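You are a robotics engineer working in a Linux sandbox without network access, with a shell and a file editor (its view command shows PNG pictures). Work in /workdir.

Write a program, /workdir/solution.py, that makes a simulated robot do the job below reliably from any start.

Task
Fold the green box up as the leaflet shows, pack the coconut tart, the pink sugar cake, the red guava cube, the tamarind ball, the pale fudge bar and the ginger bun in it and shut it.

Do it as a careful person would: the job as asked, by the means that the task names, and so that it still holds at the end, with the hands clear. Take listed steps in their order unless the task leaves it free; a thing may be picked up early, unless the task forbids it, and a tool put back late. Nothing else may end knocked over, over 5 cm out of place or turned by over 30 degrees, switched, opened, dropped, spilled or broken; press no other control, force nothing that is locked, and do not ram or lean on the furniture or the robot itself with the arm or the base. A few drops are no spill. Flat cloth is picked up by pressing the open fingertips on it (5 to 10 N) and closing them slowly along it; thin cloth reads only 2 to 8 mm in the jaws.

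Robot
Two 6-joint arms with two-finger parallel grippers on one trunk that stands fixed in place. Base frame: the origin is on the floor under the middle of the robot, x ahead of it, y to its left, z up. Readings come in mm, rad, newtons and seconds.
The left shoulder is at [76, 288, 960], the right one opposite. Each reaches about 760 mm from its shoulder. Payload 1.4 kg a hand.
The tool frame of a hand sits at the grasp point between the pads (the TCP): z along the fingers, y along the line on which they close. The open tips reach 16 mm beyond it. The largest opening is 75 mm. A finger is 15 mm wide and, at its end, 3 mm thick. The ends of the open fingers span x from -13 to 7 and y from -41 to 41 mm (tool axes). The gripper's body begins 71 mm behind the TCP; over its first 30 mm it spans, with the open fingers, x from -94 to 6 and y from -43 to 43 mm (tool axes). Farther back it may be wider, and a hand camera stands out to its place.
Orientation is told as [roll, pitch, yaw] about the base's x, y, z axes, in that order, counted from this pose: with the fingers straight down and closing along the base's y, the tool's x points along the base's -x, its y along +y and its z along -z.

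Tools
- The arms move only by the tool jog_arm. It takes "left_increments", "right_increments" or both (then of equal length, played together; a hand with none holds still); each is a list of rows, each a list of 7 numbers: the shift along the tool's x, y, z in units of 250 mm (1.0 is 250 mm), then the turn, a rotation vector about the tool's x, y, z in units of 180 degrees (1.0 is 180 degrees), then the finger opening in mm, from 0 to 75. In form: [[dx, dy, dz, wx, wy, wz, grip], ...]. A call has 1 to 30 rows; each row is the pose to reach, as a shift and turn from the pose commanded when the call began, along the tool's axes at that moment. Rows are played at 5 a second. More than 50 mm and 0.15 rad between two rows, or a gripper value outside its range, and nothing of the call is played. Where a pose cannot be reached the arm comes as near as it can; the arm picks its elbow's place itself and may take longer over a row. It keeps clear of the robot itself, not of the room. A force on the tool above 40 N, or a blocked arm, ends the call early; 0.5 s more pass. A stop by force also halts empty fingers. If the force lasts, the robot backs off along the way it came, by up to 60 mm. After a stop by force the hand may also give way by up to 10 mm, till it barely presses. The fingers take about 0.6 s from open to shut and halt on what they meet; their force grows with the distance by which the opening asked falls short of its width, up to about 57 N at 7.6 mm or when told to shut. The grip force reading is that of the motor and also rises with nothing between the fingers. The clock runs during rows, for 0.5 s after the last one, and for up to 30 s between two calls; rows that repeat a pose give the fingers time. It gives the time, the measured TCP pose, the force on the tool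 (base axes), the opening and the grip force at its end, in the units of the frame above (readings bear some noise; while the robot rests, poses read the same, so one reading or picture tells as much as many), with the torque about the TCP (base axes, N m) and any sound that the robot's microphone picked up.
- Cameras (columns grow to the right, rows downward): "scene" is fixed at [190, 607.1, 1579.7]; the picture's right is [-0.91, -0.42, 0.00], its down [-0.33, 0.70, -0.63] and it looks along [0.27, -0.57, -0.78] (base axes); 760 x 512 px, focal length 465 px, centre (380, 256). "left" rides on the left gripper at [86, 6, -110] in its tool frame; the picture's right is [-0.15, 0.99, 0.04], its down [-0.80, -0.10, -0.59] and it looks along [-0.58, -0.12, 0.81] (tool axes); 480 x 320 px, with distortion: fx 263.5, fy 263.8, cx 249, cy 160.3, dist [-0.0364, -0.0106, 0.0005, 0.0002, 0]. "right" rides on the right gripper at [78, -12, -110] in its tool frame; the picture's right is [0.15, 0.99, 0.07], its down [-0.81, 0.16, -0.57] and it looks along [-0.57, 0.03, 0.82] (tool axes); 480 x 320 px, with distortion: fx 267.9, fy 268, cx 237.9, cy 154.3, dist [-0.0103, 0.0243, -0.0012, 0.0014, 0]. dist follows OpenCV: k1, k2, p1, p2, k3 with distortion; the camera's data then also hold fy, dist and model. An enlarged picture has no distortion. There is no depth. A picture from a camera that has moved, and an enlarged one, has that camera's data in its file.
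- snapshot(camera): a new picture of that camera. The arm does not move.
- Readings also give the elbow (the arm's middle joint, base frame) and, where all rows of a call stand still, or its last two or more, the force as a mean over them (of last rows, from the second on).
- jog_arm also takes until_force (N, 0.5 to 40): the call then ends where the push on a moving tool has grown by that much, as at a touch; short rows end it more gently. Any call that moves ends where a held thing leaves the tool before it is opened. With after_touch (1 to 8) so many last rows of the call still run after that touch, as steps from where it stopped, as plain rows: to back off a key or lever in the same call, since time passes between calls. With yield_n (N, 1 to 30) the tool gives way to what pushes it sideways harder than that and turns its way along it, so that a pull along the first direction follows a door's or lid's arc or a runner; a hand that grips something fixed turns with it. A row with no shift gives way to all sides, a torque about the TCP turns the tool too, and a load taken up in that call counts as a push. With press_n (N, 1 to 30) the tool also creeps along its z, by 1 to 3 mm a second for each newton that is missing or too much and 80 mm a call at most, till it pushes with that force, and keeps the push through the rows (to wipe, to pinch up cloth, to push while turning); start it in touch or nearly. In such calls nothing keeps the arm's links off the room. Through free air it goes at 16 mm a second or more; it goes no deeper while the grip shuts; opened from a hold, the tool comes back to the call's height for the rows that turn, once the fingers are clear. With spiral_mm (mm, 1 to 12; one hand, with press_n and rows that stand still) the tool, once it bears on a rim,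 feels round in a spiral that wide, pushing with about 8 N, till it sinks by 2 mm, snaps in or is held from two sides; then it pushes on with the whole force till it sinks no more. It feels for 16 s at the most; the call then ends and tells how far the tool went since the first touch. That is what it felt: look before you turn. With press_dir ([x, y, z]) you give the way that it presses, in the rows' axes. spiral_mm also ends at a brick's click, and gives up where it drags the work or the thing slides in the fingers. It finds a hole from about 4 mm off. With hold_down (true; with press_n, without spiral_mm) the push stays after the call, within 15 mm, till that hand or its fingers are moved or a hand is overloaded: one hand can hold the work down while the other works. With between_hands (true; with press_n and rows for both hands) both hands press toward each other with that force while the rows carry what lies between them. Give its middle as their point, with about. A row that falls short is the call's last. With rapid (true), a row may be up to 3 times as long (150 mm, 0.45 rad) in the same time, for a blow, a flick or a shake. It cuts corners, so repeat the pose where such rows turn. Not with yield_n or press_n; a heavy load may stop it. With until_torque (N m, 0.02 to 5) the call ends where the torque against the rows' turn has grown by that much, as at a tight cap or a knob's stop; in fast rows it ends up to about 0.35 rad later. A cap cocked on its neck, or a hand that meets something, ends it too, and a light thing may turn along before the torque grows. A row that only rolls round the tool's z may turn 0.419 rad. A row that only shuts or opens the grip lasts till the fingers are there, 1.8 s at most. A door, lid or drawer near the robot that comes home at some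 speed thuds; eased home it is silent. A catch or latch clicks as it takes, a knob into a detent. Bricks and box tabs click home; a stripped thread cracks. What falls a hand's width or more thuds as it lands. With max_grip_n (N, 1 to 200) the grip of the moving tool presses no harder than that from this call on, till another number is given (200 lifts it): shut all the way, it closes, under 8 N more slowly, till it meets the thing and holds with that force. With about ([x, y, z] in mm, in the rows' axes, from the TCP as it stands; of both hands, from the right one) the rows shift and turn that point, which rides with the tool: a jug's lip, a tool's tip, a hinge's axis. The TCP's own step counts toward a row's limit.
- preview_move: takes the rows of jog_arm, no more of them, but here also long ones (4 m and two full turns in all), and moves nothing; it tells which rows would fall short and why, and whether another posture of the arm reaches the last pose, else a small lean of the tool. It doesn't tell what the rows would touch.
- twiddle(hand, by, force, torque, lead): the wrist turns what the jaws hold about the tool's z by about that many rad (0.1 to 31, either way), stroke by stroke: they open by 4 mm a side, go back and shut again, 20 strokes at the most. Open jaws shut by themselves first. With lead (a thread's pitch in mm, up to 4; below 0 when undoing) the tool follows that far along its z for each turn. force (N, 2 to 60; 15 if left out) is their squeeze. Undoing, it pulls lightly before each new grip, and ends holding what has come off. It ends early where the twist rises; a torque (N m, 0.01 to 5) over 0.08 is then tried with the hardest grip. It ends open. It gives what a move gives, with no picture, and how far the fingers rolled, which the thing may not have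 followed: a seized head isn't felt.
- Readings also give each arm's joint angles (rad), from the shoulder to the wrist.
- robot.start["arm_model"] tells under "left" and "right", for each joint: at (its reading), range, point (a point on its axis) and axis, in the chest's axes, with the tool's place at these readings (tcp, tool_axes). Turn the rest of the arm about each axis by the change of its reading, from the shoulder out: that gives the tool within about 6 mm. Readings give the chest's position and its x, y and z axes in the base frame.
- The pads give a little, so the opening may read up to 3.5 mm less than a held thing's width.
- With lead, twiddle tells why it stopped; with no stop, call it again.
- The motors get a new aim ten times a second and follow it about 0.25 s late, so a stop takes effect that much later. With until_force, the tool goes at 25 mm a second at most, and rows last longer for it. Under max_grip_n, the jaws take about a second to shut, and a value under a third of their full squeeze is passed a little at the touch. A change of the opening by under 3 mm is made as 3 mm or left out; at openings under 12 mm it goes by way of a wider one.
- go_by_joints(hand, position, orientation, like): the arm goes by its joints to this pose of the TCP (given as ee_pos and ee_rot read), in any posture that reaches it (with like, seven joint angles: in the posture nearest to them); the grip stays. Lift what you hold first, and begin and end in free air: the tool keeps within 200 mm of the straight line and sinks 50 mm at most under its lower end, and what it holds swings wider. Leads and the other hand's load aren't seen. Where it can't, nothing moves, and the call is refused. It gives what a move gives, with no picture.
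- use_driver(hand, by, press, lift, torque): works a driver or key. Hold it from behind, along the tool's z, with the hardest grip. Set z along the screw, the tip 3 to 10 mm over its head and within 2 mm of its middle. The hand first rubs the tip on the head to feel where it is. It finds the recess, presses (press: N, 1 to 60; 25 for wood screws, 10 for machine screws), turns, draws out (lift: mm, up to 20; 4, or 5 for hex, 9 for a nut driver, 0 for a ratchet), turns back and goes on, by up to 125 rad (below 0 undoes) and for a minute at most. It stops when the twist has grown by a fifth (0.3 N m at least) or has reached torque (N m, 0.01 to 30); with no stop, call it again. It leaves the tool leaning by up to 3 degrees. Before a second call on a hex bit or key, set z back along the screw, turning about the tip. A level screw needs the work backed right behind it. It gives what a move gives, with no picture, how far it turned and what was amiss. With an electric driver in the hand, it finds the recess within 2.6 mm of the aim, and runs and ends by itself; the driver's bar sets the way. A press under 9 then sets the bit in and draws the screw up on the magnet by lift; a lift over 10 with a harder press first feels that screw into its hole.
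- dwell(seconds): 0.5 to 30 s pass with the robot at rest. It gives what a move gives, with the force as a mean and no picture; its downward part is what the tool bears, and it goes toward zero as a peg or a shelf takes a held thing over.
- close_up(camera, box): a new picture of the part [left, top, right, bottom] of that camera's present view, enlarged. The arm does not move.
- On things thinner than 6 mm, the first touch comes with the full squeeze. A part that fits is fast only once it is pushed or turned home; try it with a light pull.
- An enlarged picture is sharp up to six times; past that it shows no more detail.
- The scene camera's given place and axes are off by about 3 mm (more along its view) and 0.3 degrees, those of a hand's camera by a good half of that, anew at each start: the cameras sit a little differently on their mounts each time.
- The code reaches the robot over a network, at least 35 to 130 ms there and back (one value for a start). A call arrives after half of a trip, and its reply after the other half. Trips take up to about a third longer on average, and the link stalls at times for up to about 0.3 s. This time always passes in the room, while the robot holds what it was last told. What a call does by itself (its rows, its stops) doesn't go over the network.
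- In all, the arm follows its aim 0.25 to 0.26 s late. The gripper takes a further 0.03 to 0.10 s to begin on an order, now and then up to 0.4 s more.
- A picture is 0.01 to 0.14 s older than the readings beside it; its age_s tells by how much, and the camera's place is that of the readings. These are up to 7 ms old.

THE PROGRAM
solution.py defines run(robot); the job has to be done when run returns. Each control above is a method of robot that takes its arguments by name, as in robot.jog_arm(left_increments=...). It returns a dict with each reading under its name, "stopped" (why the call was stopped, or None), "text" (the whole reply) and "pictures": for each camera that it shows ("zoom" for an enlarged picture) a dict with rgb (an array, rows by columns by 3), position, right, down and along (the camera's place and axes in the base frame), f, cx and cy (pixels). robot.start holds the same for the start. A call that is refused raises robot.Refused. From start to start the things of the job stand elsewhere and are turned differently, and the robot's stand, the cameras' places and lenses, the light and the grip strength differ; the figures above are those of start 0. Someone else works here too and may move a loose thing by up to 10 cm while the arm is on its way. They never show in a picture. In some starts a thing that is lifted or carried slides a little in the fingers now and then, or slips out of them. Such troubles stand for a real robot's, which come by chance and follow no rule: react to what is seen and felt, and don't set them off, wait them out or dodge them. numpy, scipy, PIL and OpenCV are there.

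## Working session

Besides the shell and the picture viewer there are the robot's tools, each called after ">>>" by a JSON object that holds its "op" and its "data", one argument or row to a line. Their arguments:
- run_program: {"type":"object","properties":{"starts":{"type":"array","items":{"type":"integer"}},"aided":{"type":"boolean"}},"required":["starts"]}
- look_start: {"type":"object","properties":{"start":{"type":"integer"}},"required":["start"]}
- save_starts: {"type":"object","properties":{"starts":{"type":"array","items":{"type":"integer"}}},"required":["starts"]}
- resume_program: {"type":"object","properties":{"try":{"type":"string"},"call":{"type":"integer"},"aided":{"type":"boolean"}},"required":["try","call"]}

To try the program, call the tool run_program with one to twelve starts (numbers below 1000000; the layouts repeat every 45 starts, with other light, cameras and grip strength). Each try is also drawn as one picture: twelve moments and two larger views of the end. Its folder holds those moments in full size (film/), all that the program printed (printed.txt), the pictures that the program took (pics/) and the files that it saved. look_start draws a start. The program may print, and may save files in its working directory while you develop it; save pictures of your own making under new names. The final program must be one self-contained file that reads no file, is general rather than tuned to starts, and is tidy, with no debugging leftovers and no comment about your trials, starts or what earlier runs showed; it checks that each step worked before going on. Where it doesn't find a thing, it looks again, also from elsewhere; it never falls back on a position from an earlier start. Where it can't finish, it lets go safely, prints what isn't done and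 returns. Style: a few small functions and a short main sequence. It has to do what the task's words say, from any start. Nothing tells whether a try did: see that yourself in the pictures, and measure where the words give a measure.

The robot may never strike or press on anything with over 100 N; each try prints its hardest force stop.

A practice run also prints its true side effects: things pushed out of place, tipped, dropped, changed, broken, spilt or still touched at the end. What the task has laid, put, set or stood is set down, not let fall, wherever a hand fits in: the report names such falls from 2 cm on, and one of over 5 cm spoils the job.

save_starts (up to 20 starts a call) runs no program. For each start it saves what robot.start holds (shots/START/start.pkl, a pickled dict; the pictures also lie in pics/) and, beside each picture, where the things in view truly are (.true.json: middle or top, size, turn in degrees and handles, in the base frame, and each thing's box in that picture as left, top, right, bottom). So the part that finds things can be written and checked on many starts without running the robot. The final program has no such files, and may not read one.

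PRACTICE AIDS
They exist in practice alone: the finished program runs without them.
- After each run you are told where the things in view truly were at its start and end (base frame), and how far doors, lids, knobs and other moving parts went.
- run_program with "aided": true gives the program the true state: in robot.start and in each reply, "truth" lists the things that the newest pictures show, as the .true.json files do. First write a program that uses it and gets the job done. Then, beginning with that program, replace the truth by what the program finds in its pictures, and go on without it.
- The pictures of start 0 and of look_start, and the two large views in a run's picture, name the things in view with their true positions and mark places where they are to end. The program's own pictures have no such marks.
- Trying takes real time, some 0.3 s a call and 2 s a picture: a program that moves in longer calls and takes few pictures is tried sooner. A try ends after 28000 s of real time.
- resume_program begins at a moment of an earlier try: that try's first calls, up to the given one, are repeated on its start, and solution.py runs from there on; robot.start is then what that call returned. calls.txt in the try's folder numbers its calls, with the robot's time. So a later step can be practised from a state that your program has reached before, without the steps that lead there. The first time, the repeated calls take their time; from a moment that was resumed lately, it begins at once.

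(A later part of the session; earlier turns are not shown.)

```bash
cd /workdir && ls && wc -l src/* && cat src/a_arm.py
```

```text
dev
pics
runs
shots
solution.py
src
start0
states
  285 src/a_arm.py
  214 src/b_see.py
   92 src/c_cal.py
  110 src/d_box.py
  471 src/e_fold.py
  213 src/f_pack.py
  107 src/g_shut.py
   49 src/z_main.py
 1541 total
import copy
import functools
import itertools
import re
from collections import namedtuple

import cv2
import numpy as np
from scipy import ndimage
from scipy.optimize import least_squares
from scipy.spatial.transform import Rotation

X, Y, Z = np.eye(3)
DOWN = np.diag([-1.0, 1.0, -1.0])
TIP = np.array([1.0, 0.0, 16.0])
JOINTS = [0, 1, 3, 4, 5, 6]
STIFFNESS = np.array([70, 70, 70, 30, 10, 10]) * 1000.0  # N mm per rad
FLEX = 0.1
TRUNK = 175, 865  # its front and its top
CARD = 3.0
NEAR, FAR = -1, 1
# Points on the fingers, the gripper's body and its camera, from the fingertips.
HAND = np.array([point for part in ([(0,), (-35, 0, 35), (0, -25, -50)], [(-45,), (-40, 0, 40), (-45,)],
                                    [(-94, -45, 5), (-45, 0, 45), (-80, -115)], [(60, 100), (-20, 20), (-110, -145)])
                 for point in itertools.product(*part)])

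# A place for the fingertips, with the opening, and the force that they apply
# at `lever` mm along the closing line.
Way = namedtuple("Way", "p R grip force lever", defaults=(0 * Z, 0.0))


class Trouble(Exception):
    """A step did not go as planned."""


def worked(robot, action, *arguments, **options):
    try:
        action(*arguments, **options)
    except (Trouble, robot.Refused) as trouble:
        print(f"{action.__name__}: {trouble}")
        return False
    return True


def turn(axis, degrees):
    return cv2.Rodrigues(np.radians(degrees) * np.asarray(axis, float))[0]


def exp(vector):
    return cv2.Rodrigues(np.asarray(vector, float))[0]


def log(R):
    return Rotation.from_matrix(R).as_rotvec()


def polar(degrees):
    return np.array([np.cos(np.radians(degrees)), np.sin(np.radians(degrees))])


def unit(vectors):
    return vectors / (np.linalg.norm(vectors, axis=-1, keepdims=True) + 1e-12)


def dot(a, b):
    return (a * b).sum(-1)


def apart(a, b):
    return np.linalg.norm((a - b)[..., :2], axis=-1)


def rotated(axes, vectors):
    return np.einsum("nij,nj->ni", axes, vectors)


def in_trunk(points, margin=0):
    return (points[:, ::2] - margin < TRUNK).all(1)


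def roomy(way):
    """Whether hand and wrist keep well clear of the robot's trunk."""
    return (way.p - 180 * way.R[:, 2])[0] > 210 and not in_trunk(way.p + HAND @ way.R.T, 25).any()


def camera_place(picture):
    axes = np.transpose([picture[key] for key in ("right", "down", "along")])
    return np.array(picture["position"], float), Rotation.from_matrix(axes).as_matrix()


# ---------------------------------------------------------------- the arms

class Arm:
    """One soft arm, with its joint offsets, friction and give made up for."""

    def __init__(self, robot, name, box):
        self.robot, self.name, self.box, self.other = robot, name, box, None
        model, chest = robot.start["arm_model"][name], np.array(robot.start["chest position"])
        self.zero, self.range, self.points, self.axes = (
            np.array(model[key])[JOINTS] for key in ("at", "range", "point", "axis"))
        self.points += chest
        self.axes /= np.linalg.norm(self.axes, axis=1, keepdims=True)
        self.tool = Rotation.from_matrix(np.transpose(model["tool_axes"])).as_matrix()
        self.tip = model["tcp"] + chest + self.tool @ TIP
        eye, axes = camera_place(robot.start["pictures"][name])
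        self.eye, self.eye_axes = self.tool.T @ (eye - self.tip), self.tool.T @ axes
        self.q = self.aim = self.command = self.zero
        self.offset, self.shift = np.zeros(6), np.zeros(3)
        self.lead = np.array([[-4, -25, -19, -14, -13, -13], [4, 23, 10, 15, 14, 12]]) / 1000
        self.sense, self.nudge = np.zeros((2, 6))
        self.way = Way(*self.pose(), 75)
        self.reply, self.adrift, self.taken_at, self.clicks = robot.start, False, None, 0

    def forward(self, q):
        """Fingertip place, tool axes and Jacobian at these joint angles."""
        R, shift, axes, points = np.eye(3), self.shift, [], []
        for axis, point, angle in zip(self.axes, self.points, q - self.zero):
            axes.append(R @ axis)
            points.append(R @ point + shift)
            step = exp(axis * angle)
            shift, R = shift + R @ (point - step @ point), R @ step
        p = R @ self.tip + shift
        return p, R @ self.tool, np.vstack([np.cross(axes, p - points).T, np.transpose(axes)])

    def pose(self):
        return self.forward(self.q + self.offset)[:2]

    def solve(self, way, seed=None, margin=0.03):
        """Joint readings for a way point, or None where it is out of reach."""
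        if seed is None:
            x, y, _ = way.p - 170 * way.R[:, 2] - self.points[0]
            seed = np.array([np.arctan2(y, x) * self.axes[0, 2], 0.7, 1.6, 0.5, 1.57, 0])
        q = seed
        for _ in range(40):
            p, R, J = self.forward(q + self.offset)
            error = np.r_[way.p - p, 200 * log(way.R @ R.T)]
            if np.abs(error).max() < 0.05:
                return q
            J[3:] *= 200
            step = np.linalg.solve(J.T @ J + 10 * np.eye(6), J.T @ error)
            q = np.clip(q + step * min(1, 0.4 / np.abs(step).max()), *(self.range + [margin, -margin]).T)
        return None

    def joints(self, way, seed=None):
        q = self.solve(way, seed)
        if q is None:
            raise Trouble(f"the {self.name} hand cannot reach {np.round(way.p)}")
        return q

    def lines(self, ways, speed, count=None):
        """Joint aims, five a second, along straight lines through the way points."""
        path, a, q = [], self.way, self.aim
        for b in ways:
            twist = log(b.R @ a.R.T)
            length = max(np.linalg.norm(b.p - a.p), 150 * np.linalg.norm(twist),
                         abs(b.grip - a.grip) / 1.5, 1.5 * np.linalg.norm(b.force - a.force))
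            steps = count or max(1, int(np.ceil(5 * length / speed)))
            for t in np.arange(1, steps + 1) / steps:
                p, _, grip, force, lever = (u + t * (v - u) for u, v in zip(a, b))
                way = Way(p, exp(t * twist) @ a.R, grip, force, lever)
                q = self.joints(way, q)
                path.append((q, way))
            a = b
        return path

    def go(self, *ways, speed=120, wait=0.0, **options):
        """Straight through the way points, then `wait` seconds at the last."""
        path = self.lines(ways, speed)
        self.play(path + path[-1:] * int(5 * wait), options)

    def go_both(self, mine, others, steps):
        """Both hands in step, with so many rows for each pair of way points."""
        self.play(self.lines(mine, 0, steps), {}, self.other.lines(others, 0, steps))

    def swing(self, way):
        """Through free air by the joints, and over the box if that is in the way."""
        if self.adrift:
            self.rejoin()
        routes = []
        for lift in 0, 45, 90, 140:
            level = min(self.way.p[2], way.p[2]) + lift
            ends = [self.solve(end._replace(p=np.maximum(end.p, [-np.inf, -np.inf, level]))) for end in (self.way, way)]
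            corners = [self.aim] + [q for q in ends if lift and q is not None] + [self.joints(way)]
            route = np.vstack([np.linspace(a, b, int(np.abs(b - a).max() / 0.022) + 2)[1:]
                               for a, b in zip(corners, corners[1:])])
            swept = np.vstack([p + HAND @ R.T for p, R, _ in map(self.forward, route + self.offset)])
            touches = self.box.touches(swept) + in_trunk(swept).sum()
            routes.append((touches, lift, route[::-5][::-1]))
            if not touches:
                break
        self.play([(q, way) for q in min(routes)[2]], {})

    def settle(self, way, tolerance=2.0):
        """Go to a free way point and nudge the joints until the readings agree with it."""
        before = self.q
        self.go(way, speed=70, wait=0.4)
        for j in np.flatnonzero((self.q - before) * self.sense > 0.01):
            side = int(self.sense[j] > 0)
            self.lead[side, j] += np.clip(self.command[j] - self.q[j] - self.lead[side, j], -0.015, 0.015) / 4
        for _ in range(4):
            if np.linalg.norm(self.pose()[0] - way.p) < tolerance:
                return
            miss = np.where(np.abs(self.aim - self.q) > 0.003, self.aim - self.q, 0)
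            self.nudge = np.where(miss * self.sense < 0, 0, self.nudge + np.clip(0.8 * miss, -0.015, 0.015))
            self.sense = np.where(miss, np.sign(miss), self.sense)
            self.go(way, wait=0.2)

    def commands(self, path):
        """Joint commands that lead the aims by friction and load."""
        commands, last = [], self.motor if self.way.force.any() else self.q
        previous = self.command
        for q, way in path:
            _, R, J = self.forward(q + self.offset)
            give = J.T @ np.r_[way.force, np.cross(way.lever * R[:, 1], way.force)] / STIFFNESS
            motor = q + FLEX * give
            self.nudge = self.nudge * np.exp(-np.abs(motor - last) / 0.03)
            self.sense, last = np.clip(self.sense + (motor - last) / 0.0012, -1, 1), motor
            lead = self.lead.mean(0) + self.sense * (self.lead[1] - self.lead[0]) / 2
            command = np.clip(motor + give + lead + self.nudge, *(self.range + [0.01, -0.01]).T)
            step = J @ (command - previous)
            count = int(max(np.linalg.norm(step[:3]) / 44, np.linalg.norm(step[3:]) / 0.14)) + 1
            commands += [(c, way.grip) for c in np.linspace(previous, command, count + 1)[1:]]
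            previous = command
        (self.aim, self.way), self.motor = path[-1], last
        return commands

    def rows(self, commands):
        p0, R0, _ = self.forward(self.command)
        rows = []
        for self.command, grip in commands:
            p, R, _ = self.forward(self.command)
            shift = R0.T @ (p - R @ TIP - p0) + TIP
            rows.append(np.r_[shift / 250, log(R0.T @ R) / np.pi, np.clip(grip, 0, 75)].tolist())
        return rows

    def play(self, path, options, others=None):
        plans = {arm: arm.commands(aims) for arm, aims in ((self, path), (self.other, others)) if aims}
        length = max(map(len, plans.values()))
        for i in range(0, length, 30):
            rows = {arm.name + "_increments": arm.rows((plan + plan[-1:] * length)[i:min(i + 30, length)])
                    for arm, plan in plans.items()}
            reply = self.robot.jog_arm(**rows, **options)
            self.read(reply)
            short = re.search(".*out of reach.*", reply["text"])
            if reply["stopped"] or short:
                others = others or [(self.other.aim, self.other.way)]
                self.lose_track()
                self.other.lose_track()
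                snap = re.search(r"row (\d+).*left the tool", reply["stopped"] or "")
                if "passed its limit" in (reply["stopped"] or "") and path[-1][1].force.any():
                    return  # it was meant to press
                if self.taken_at or not snap:
                    raise Trouble(reply["stopped"] or short[0])
                done = min(i + int(snap[1]), length - 1) / length  # card that snaps over is no reason to stop
                return self.play(path[int(done * len(path)):], options, others[int(done * len(others)):])

    def read(self, reply):
        self.clicks += reply["text"].partition("heard:")[2].partition("\n")[0].count("click")
        for arm in (self, self.other):
            arm.reply, arm.q = reply, np.array(reply[arm.name + "_joint angles"])[JOINTS]

    def lose_track(self):
        self.aim = self.command = self.q
        self.way, self.adrift = Way(*self.pose(), self.way.grip), True

    def rejoin(self):
        """Set the robot's own commanded pose anew, after a move that was cut short."""
        p, R, _ = self.forward(self.command)
        self.read(self.robot.go_by_joints(hand=self.name, position=(p - R @ TIP - self.shift).tolist(),
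                                          orientation=Rotation.from_matrix(R @ DOWN).as_euler("xyz").tolist()))
        self.adrift = False

    def grip(self, opening, force=200, wait=0.6):
        self.go(self.way._replace(grip=opening), speed=999, wait=wait, max_grip_n=force)

    def step(self, vector, speed=120):
        self.go(self.way._replace(p=self.way.p + vector, force=0 * Z), speed=speed)

    @property
    def width(self):
        return self.reply[self.name + "_gripper_width"]

    @property
    def squeeze(self):
        return self.reply[self.name + "_grasp_force"]
```

```bash
cd /workdir && cat src/b_see.py src/c_cal.py
```

```text
# ---------------------------------------------------------------- seeing the box

class Place(namedtuple("Place", "origin yaw")):
    """Where the box is: the table under the middle of its base, with y toward the lid."""

    @property
    def R(self):
        return turn(Z, self.yaw)

    def at(self, x, y, z=0.0):
        return self.origin + self.R @ [x, y, z]

    def moved(self, x, y, yaw=0.0):
        return Place(np.array([x, y, self.origin[2]]), yaw)

    def toward(self, goal, share):
        """Part of the way to another place, turning about the middle of the flat blank."""
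        yaw = self.yaw + share * (goal.yaw - self.yaw)
        return Place((1 - share) * self.at(*MIDDLE) + share * goal.at(*MIDDLE) - turn(Z, yaw) @ MIDDLE, yaw)


Panel = namedtuple("Panel", "parent hinge out outline")


def blank():
    """The panels of the flat box, each with the crease by which it hangs on its parent."""
    def mirrored(*half):
        return np.array(half + tuple((-x, y) for x, y in half[::-1]))
    panels = {
        "base": Panel(None, 81.5 * Y, -Y, mirrored((106.5, -81.5), (106.5, 81.5))),
        "front": Panel("base", -81.5 * Y, -Y, mirrored((106.5, -124), (106.5, -81.5))),
        "top": Panel("front", -124 * Y, -Y, mirrored((102.6, -131.3), (103, -124))),
        "inner": Panel("top", -131.3 * Y, -Y, mirrored(
            (40.7, -171.8), (42.5, -174.7), (73.5, -174.7), (75.3, -171.8), (100, -171.8), (102.6, -131.3))),
        "back": Panel(None, 81.5 * Y, Y, mirrored((106.2, 81.5), (106.2, 125))),
        "lid": Panel("back", 125 * Y, Y, mirrored((102, 125), (102, 277.5))),
        "flap": Panel("lid", 277.5 * Y, Y, mirrored((97, 277.5), (85.2, 312.3)))}
    for side, which in (NEAR, "near "), (FAR, "far "):
        for name, parent, hinge, out, *outline in (
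                ("side", "base", 106.5, side * X, (106.5, -78.5), (149, -78.5), (149, 78.5), (106.5, 78.5)),
                ("front ear", which + "side", 78.5, -Y,
                 (109.3, -78.5), (109.3, -133.3), (137.2, -133.3), (147.2, -113.5), (147.2, -78.5)),
                ("back ear", which + "side", 78.5, Y,
                 (109.3, 78.5), (147.2, 78.5), (147.2, 109.5), (137.2, 129.2), (109.3, 129.2)),
                ("wing", "lid", 102, side * X,
                 (102, 131.8), (113, 136), (124, 148.5), (136.6, 169.7), (136.6, 257.7), (102, 271.3))):
            panels[which + name] = Panel(parent, hinge * out, out, np.array(outline[::side]) * [side, 1])
    return panels


PANELS = blank()
MIDDLE = 70 * Y
INDEX = {name: i for i, name in enumerate(PANELS)}
CHART = np.full((1200, 1200), -1, np.int16)
for _name, _panel in PANELS.items():
    cv2.fillPoly(CHART, [np.int32(np.round(2 * _panel.outline + 400))], INDEX[_name])


def panel_at(points):
    column, row = np.clip(2 * points[..., :2] + 400.5, 0, 1199).astype(int).T
    return CHART[row, column].T


def rim_points():
    """Points around all panels, once for each face: panel, face, place, outward direction, whether cut."""
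    found = []
    for i, panel in enumerate(PANELS.values()):
        corners = np.pad(panel.outline, ((0, 0), (0, 1)))
        for a, b in zip(corners, np.roll(corners, -1, 0)):
            count = int(np.linalg.norm(b - a) / 7)
            found += [(i, face, a + (b - a) * (k + 0.5) / count, np.cross(unit(b - a), Z))
                      for k in range(count) for face in (-1, 1)]
    owner, face, points, out = map(np.array, zip(*found))
    return owner, face, points, out, panel_at(points + 1.4 * out) < 0


OWNER, FACE, RIM, OUTWARD, CUT = rim_points()


def frames(state):
    """Axes and origins that take each panel from the flat blank to the room."""
    placed = {None: (turn(Z, state[3]), state[:3] + CARD / 2 * Z)}
    for (name, panel), angle in zip(PANELS.items(), state[4:]):
        R, origin = placed[panel.parent]
        folded = R @ turn([panel.out[1], -panel.out[0], 0], angle)
        placed[name] = folded, origin + (R - folded) @ panel.hinge
    return map(np.array, zip(*(placed[name] for name in PANELS)))


class View:
    """A picture without distortion or colour cast, and the place of its camera."""

    def __init__(self, picture):
        self.K = np.array([[picture["f"], 0, picture["cx"] - 0.5],
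                           [0, picture.get("fy") or picture["f"], picture["cy"] - 0.5], [0, 0, 1]])
        self.p, self.R = camera_place(picture)
        rgb = cv2.undistort(np.float32(picture["rgb"]) + 3, self.K, picture.get("dist"))
        self.clear = cv2.erode(np.uint8(rgb[..., 0] > 2), np.ones((5, 5)), borderValue=0)
        rgb = cv2.GaussianBlur(np.maximum(rgb, 1), (0, 0), 0.8)
        self.rgb = rgb / np.median(rgb[rgb.min(2) > 0.85 * np.percentile(rgb.min(2), 97)], axis=0)
        red, green, blue = np.moveaxis(self.rgb, 2, 0)
        self.greenness = green - (red + blue) / 2
        self.green = np.uint8(green > np.maximum(1.22 * red, 1.08 * blue))

    def project(self, points, shake=np.zeros(6)):
        seen = (points - self.p - shake[:3]) @ exp(shake[3:] / 200) @ self.R @ self.K.T
        return seen[..., :2] / np.maximum(seen[..., 2:], 1)

    def on_level(self, pixels, height):
        rays = np.insert(pixels, 2, 1, axis=-1) @ np.linalg.inv(self.K).T @ self.R.T
        return self.p + rays * (height - self.p[2]) / np.minimum(rays[..., 2:], -1e-3)


def sample(image, pixels, order=0):
    return ndimage.map_coordinates(image, [pixels[..., 1], pixels[..., 0]], order=order)


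def borders(view, state):
    """Where the green should end in this view: panels, points on them, and the way out of the green."""
    axes, origins = frames(state)
    R, eyes = axes[OWNER], np.einsum("pji,pj->pi", axes, view.p - origins)[:, None]

    def depth(points):
        rays = unit(points - view.p) @ axes
        far = -eyes[..., 2] / (rays[..., 2] + 1e-9)
        hit = (far > 0) & (panel_at(eyes + far[..., None] * rays) == np.arange(len(axes))[:, None])
        return np.where(hit, far, np.inf).min(0)

    points, out, normal = rotated(R, RIM) + origins[OWNER], rotated(R, OUTWARD), R[:, :, 2] * FACE[:, None]
    distance, eye = np.linalg.norm(view.p - points, axis=1), unit(view.p - points)
    pixel = distance / view.K[0, 0]
    aside = unit(np.cross(np.cross(out, normal), eye))
    aside *= np.sign(dot(aside, normal))[:, None]
    points = points + CARD / 2 * np.where(CUT[:, None], normal, aside)
    beyond, across = (np.isfinite(depth(points + way * (2.5 + 2 * pixel[:, None]) * aside)) for way in (1, -1))
    flutes_show = CARD * dot(out, eye) > np.maximum(pixel, 1)
    usable = np.where(CUT, np.where(flutes_show, beyond, (beyond != across) & (dot(normal, eye) > 0)),
                      across & ~beyond)
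    pixels = view.project(points)
    usable &= (depth(points) > distance - 6) & (sample(view.clear, pixels) > 0)
    leaving = unit(((aside * np.where(beyond, -1, 1)[:, None]) @ view.R)[:, :2])
    local = np.einsum("nji,nj->ni", R, points - origins[OWNER])
    return OWNER[usable], local[usable], pixels[usable], leaving[usable]


def edges(view, pixels, leaving, reach):
    """How far along each line the green ends, and whether it does."""
    steps = np.arange(-reach - 4, reach + 4.1, 0.25)
    lines = pixels[:, None] + steps[:, None] * leaving[:, None]
    level = sample(view.greenness, lines, 1)
    drop = -4 * ndimage.gaussian_filter1d(level, 2, axis=1, order=1)[:, 12:-12]
    fair = (sample(view.green, lines[:, :-24]) & sample(view.clear, lines[:, 24:])) > 0
    fair &= (drop > 0.1 * level[:, :-24]) & (drop >= np.roll(drop, 1, 1)) & (drop >= np.roll(drop, -1, 1))
    merit = fair * drop * np.maximum(0, 1 - (steps[12:-12] / (reach + 0.9)) ** 2)
    return steps[12:-12][merit.argmax(1)], merit.max(1, initial=0) > 0.004


Fit = namedtuple("Fit", "state shake weight support")


def fit(view, state, spread, unrest=4.0, reach=22):
    """Fit the box, and the camera's place a little, to the edges in a view."""
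    spread = np.r_[spread, [unrest] * 6]
    free, start = np.flatnonzero(spread), np.r_[state, np.zeros(6)]
    values = start.copy()
    for reach in np.r_[np.geomspace(reach, 3, 9), 3, 3]:
        moved = copy.copy(view)
        moved.p, moved.R = view.p + values[-6:-3], exp(values[-3:] / 200) @ view.R
        owner, local, pixels, leaving = borders(moved, values[:-6])
        miss, found = edges(view, pixels, leaving, reach)

        def shift(values):
            axes, origins = frames(values[:-6])
            return dot(view.project(rotated(axes[owner], local) + origins[owner], values[-6:]) - pixels, leaving)

        slopes = np.transpose([shift(values + 0.01 * step) / 0.01 for step in np.eye(len(values))[free]])
        step, noise = np.zeros(len(free)), reach / 4
        doubt = spread[free] ** 2 + (free < 4) * 2 * (values - start)[free] ** 2
        for _ in range(4):
            trusted = slopes.T * found / (noise ** 2 + (miss - slopes @ step) ** 2) / 4
            weight = trusted @ slopes + np.diag(1 / doubt)
            step = np.linalg.solve(weight, trusted @ miss + (start - values)[free] / doubt)
        values[free] += step
    agree = found & (np.abs(miss) < 1.6)
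    return Fit(values[:-6], values[-6:], weight[-6:, -6:], agree.sum() / (len(agree) + 10))


def misfit(view, seen):
    """The share of the box's shape that is not green, and of the green that is not the box."""
    shape = 0 * view.green
    for R, origin, panel in zip(*frames(seen.state), PANELS.values()):
        cv2.fillPoly(shape, [np.int32(view.project(panel.outline @ R[:, :2].T + origin, seen.shake))], 1)
    wrong = cv2.erode((shape ^ view.green) & view.clear, np.ones((5, 5)))
    return wrong.sum() / (((shape | view.green) & view.clear).sum() + 1)


def search(view, state, turns):
    """Slide the box's shape over the whole table, and fit it where it covers the most green."""
    corner, cell = np.array([0, -500]), 4
    grid = np.moveaxis(np.mgrid[:230, :330], 0, -1) * cell + corner
    pixels = view.project(np.insert(np.float64(grid), 2, state[2], axis=2))
    chart = np.float32((2.0 * sample(view.green, pixels) - 1) * sample(view.clear, pixels))
    tries = []
    for yaw in state[3] + turns:
        shape = np.zeros((170, 170), np.float32)
        for R, origin, panel in zip(*frames(np.r_[state[:3], yaw, state[4:]]), PANELS.values()):
            shadow = view.on_level(view.project(panel.outline @ R[:, :2].T + origin), state[2])
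            cv2.fillPoly(shape, [np.int32((shadow - state[:3])[:, 1::-1] / cell + 85.5)], 1)
        scores = cv2.filter2D(chart, -1, 2 * shape - cv2.dilate(shape, np.ones((11, 11))))
        best = np.unravel_index(scores.argmax(), scores.shape)
        tries.append((scores.max(), *grid[best], state[2], yaw))
    return np.r_[max(tries)[1:], state[4:]]


def scene_view(robot, around=None):
    """A picture from the fixed camera: the whole, or the part around some points."""
    if around is None:
        return View(robot.snapshot(camera="scene")["pictures"]["scene"])
    whole = scene_view(robot)
    pixels = whole.project(around)
    part = np.clip([pixels.min(0), pixels.max(0)], 0, whole.clear.shape[::-1]).astype(int).ravel().tolist()
    return View(robot.close_up(camera="scene", box=part)["pictures"]["zoom"])


def hand_view(arm):
    """A picture from the hand's camera, with the hand itself masked."""
    view = View(arm.robot.snapshot(camera=arm.name)["pictures"][arm.name])
    p, R = arm.pose()
    view.p, view.R = p + R @ arm.eye, R @ arm.eye_axes
    for side in -1, 1:
        finger = (FINGER + arm.width / 2 * Y) * [1, side, 1]
        cv2.fillConvexPoly(view.clear, cv2.convexHull(np.int32(view.project(p + finger @ R.T))), 0)
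    view.clear[int(0.81 * len(view.clear)):] = 0
    return view


FINGER = np.array([(8, -3, 3), (8, 6, 3), (-8, -3, 3), (10, -3, -71), (10, 28, -62), (-91, 30, -60), (-91, -4, -60)])


def upright(camera):
    """Tool axes with the fingers straight down and the hand's camera on this side."""
    return np.column_stack([camera, np.cross(camera, Z), -Z])


def heading(degrees):
    return np.r_[polar(degrees), 0]


def gaze(arm, target, eye, camera, grip=75):
    """The way point that shows the target above the fingertips, seen from `eye`."""
    level = upright(camera)
    now, wanted = level @ unit([-0.36, 0, 0.93]), unit(target - eye)
    R = exp(unit(np.cross(now, wanted)) * np.arccos(now @ wanted)) @ level
    return Way(eye - R @ arm.eye, R, grip)


def rest(arm, swivel=0.0):
    """Draw the arm back above its base, turned away from the other one by `swivel` rad."""
    q = [swivel * np.sign(arm.points[0, 1] * arm.axes[0, 2]), 0, 1.75, 1.25, 1.57, 0]
    arm.swing(Way(*arm.forward(q + arm.offset)[:2], arm.way.grip))


def viewpoints(arm, place, low, high):
    """Hand poses of all sorts, within the given corners, that show the flat box."""
    dice = np.random.default_rng(int(arm.reply["t"] / 100))
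    for _ in range(3000):
        eye = dice.uniform(low, high) + place.origin * Z
        target = place.at(*dice.uniform([-80, -120], [80, 220]))
        way = gaze(arm, target, eye, heading(dice.uniform(0, 360)))
        sight = target - eye
        if (way.p[2] > place.origin[2] + 80 and 270 < way.p[0] < 500 and way.R[2, 2] < -0.6
                and 180 < np.linalg.norm(sight) < -1.7 * sight[2] and roomy(way)
                and arm.solve(way, margin=0.15) is not None):
            yield way


def calibrate(arm, state, ways):
    """Find the joints' offsets, and how the arm's base and camera sit, from views of the flat box."""
    spread = np.r_[0.01, 0.015, 0.015, 0.06, 0.02, 0.06, 15, 8, 5, [2.5] * 3, [0.003] * 3]
    eye, eye_axes, errors, sights = arm.eye, arm.eye_axes, 0 * spread, []

    def misses(errors):
        arm.offset, arm.shift, slid, twist = np.split(errors * spread, [6, 9, 12])
        arm.eye, arm.eye_axes = eye + slid, exp(twist) @ eye_axes
        found = [errors]
        for q, seen_p, seen_R, weight in sights:
            p, R, _ = arm.forward(q + arm.offset)
            miss = np.r_[seen_p - p - R @ arm.eye, 200 * log(seen_R @ (R @ arm.eye_axes).T)]
            found.append(2 * np.arcsinh(weight @ miss / 2))
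        return np.concatenate(found)

    for way in itertools.islice(ways, 30):
        if not worked(arm.robot, arm.swing, way):
            continue
        view = hand_view(arm)
        seen = fit(view, state, 0 * state, unrest=30, reach=70 if len(sights) < 3 else 25)
        if seen.support > 0.68:
            weight = np.linalg.cholesky(np.linalg.inv(np.linalg.inv(seen.weight) / 2 + 0.6 * np.eye(6))).T
            sights.append((arm.q, view.p + seen.shake[:3], exp(seen.shake[3:] / 200) @ view.R, weight))
            errors = least_squares(misses, errors, max_nfev=4).x
            misses(errors)
        if len(sights) == 16:
            return
    raise Trouble(f"the {arm.name} camera does not see the box well enough")
```

```bash
cd /workdir && cat src/d_box.py
```

```text
class Box:
    """What is known of the box: its place, and the angle of each crease."""

    def __init__(self, robot):
        self.robot, self.state = robot, np.r_[400, 0, 740, 0, np.zeros(len(PANELS))]
        self.seen = self.state.copy()

    def __getitem__(self, name):
        return self.state[4 + INDEX[name]]

    def __setitem__(self, name, angle):
        self.state[4 + INDEX[name]] = angle

    @property
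    def place(self):
        return Place(self.state[:3].copy(), (self.state[3] + 160) % 360 - 160)

    @place.setter
    def place(self, place):
        self.state[:4] = *place.origin, place.yaw

    def touches(self, points):
        """How many of the points come near a panel."""
        axes, origins = frames(self.state)
        local = (points - origins[:, None]) @ axes
        return np.sum((np.abs(local[..., 2]) < 12) & (panel_at(local) == np.arange(len(axes))[:, None]))

    def find_flat(self):
        """Find the flat box, and the table's height, with the fixed camera."""
        view = scene_view(self.robot)
        rough = search(view, self.state, np.arange(0, 360, 4))
        seen = fit(view, rough, np.r_[30, 30, 20, 10, np.zeros(len(PANELS))], unrest=0.001, reach=10)
        if seen.support < 0.45:
            raise Trouble("the box is not to be seen")
        self.state = seen.state

    def look(self, view, *moved):
        """Measure the box in a view. The creases named may have moved less than intended."""
        loose = np.r_[[False] * 4, [name in moved for name in PANELS]]
        spread = np.where(loose, 12, np.r_[10, 10, 0, 4, 0.3 + 1.5 * (np.abs(self.state[4:]) > 5)])
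        guesses = [self.state + share * loose * (self.seen - self.state) for share in (0, 0.5, 1)[:1 + 2 * len(moved)]]

        def merit(guess):
            seen = fit(view, guess, spread)
            strayed = np.linalg.norm((seen.state - guess) / np.maximum(spread, 1))
            trust = seen.support - 0.04 * min(strayed, 5) - 0.025 * (guess != self.state).any()
            return trust - misfit(view, seen), trust, seen.state.tolist()

        best = max(map(merit, guesses))
        if best[1] < 0.45:
            best = max(best, *(merit(search(view, guess, np.arange(-40, 41, 5))) for guess in guesses[::2]))
        if best[1] < 0.35:
            raise Trouble("the box does not look as it should")
        self.state, self.seen = np.array(best[2]), np.array(best[2])


def survey(arm, box, spot, *moved, slant=20, side=180, distance=290):
    """Measure the box from above a spot on it, with the camera as nearly as may be on the given side."""
    axes, origins = frames(box.state)
    target = box.place.at(*spot)
    distance = max(distance, (rotated(axes[OWNER], RIM) + origins[OWNER] - target)[:, 2].max() + 175)
    sides = box.place.yaw + side + np.array([0, -30, 30, -60, 60, -90, 90])
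    ways = (gaze(arm, target + 25 * heading(side), target + distance * turn(heading(side + 90), slant + more) @ Z,
                 heading(side)) for side in sides for more in (0, -10, 10, -20, 20))
    arm.swing(first(arm, filter(roomy, ways)))
    view = hand_view(arm)
    box.look(view, *moved)
    return view


def overview(left, box, *moved):
    """Measure the box with the fixed camera, which sees all of it once the arms are out of the way."""
    propped = box["base"] > 15
    if not propped:
        rest(left.other, 0.6)
    rest(left, 2.0 if propped else -1.3)
    corners = box.place.origin + list(itertools.product((-210, 210), (-210, 260), (0, 120)))
    box.look(scene_view(box.robot, corners), *moved)


def first(arm, ways):
    """The first of the way points that is well within reach."""
    for way in ways:
        if arm.solve(way, margin=0.08) is not None:
            return way
    raise Trouble(f"the {arm.name} hand cannot reach its work")


def shifted(arm, way, step):
    """The way point, moved by as much of the step as the arm can reach."""
    ways = (way._replace(p=way.p + share * step) for share in (1, 0.8, 0.6, 0.3))
    return next((moved for moved in ways if arm.solve(moved, margin=0.04) is not None), way)


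def get_bearings(left, right, box):
    """Find the flat box and calibrate both arms on it."""
    rest(right, 0.6)
    rest(left, -1.3)
    box.find_flat()
    before = box.place
    rest(left, 1.2)
    for arm, low, high, swivel in (right, -300, 220, 0.6), (left, 0, 480, -1.3):
        calibrate(arm, box.state, viewpoints(arm, before, [220, low, 170], [520, high, 330]))
        rest(arm, swivel)
    check = Box(box.robot)
    check.find_flat()
    if np.linalg.norm(check.place.at(*MIDDLE) - before.at(*MIDDLE)) > 6:
        raise Trouble("the box was moved meanwhile")
```

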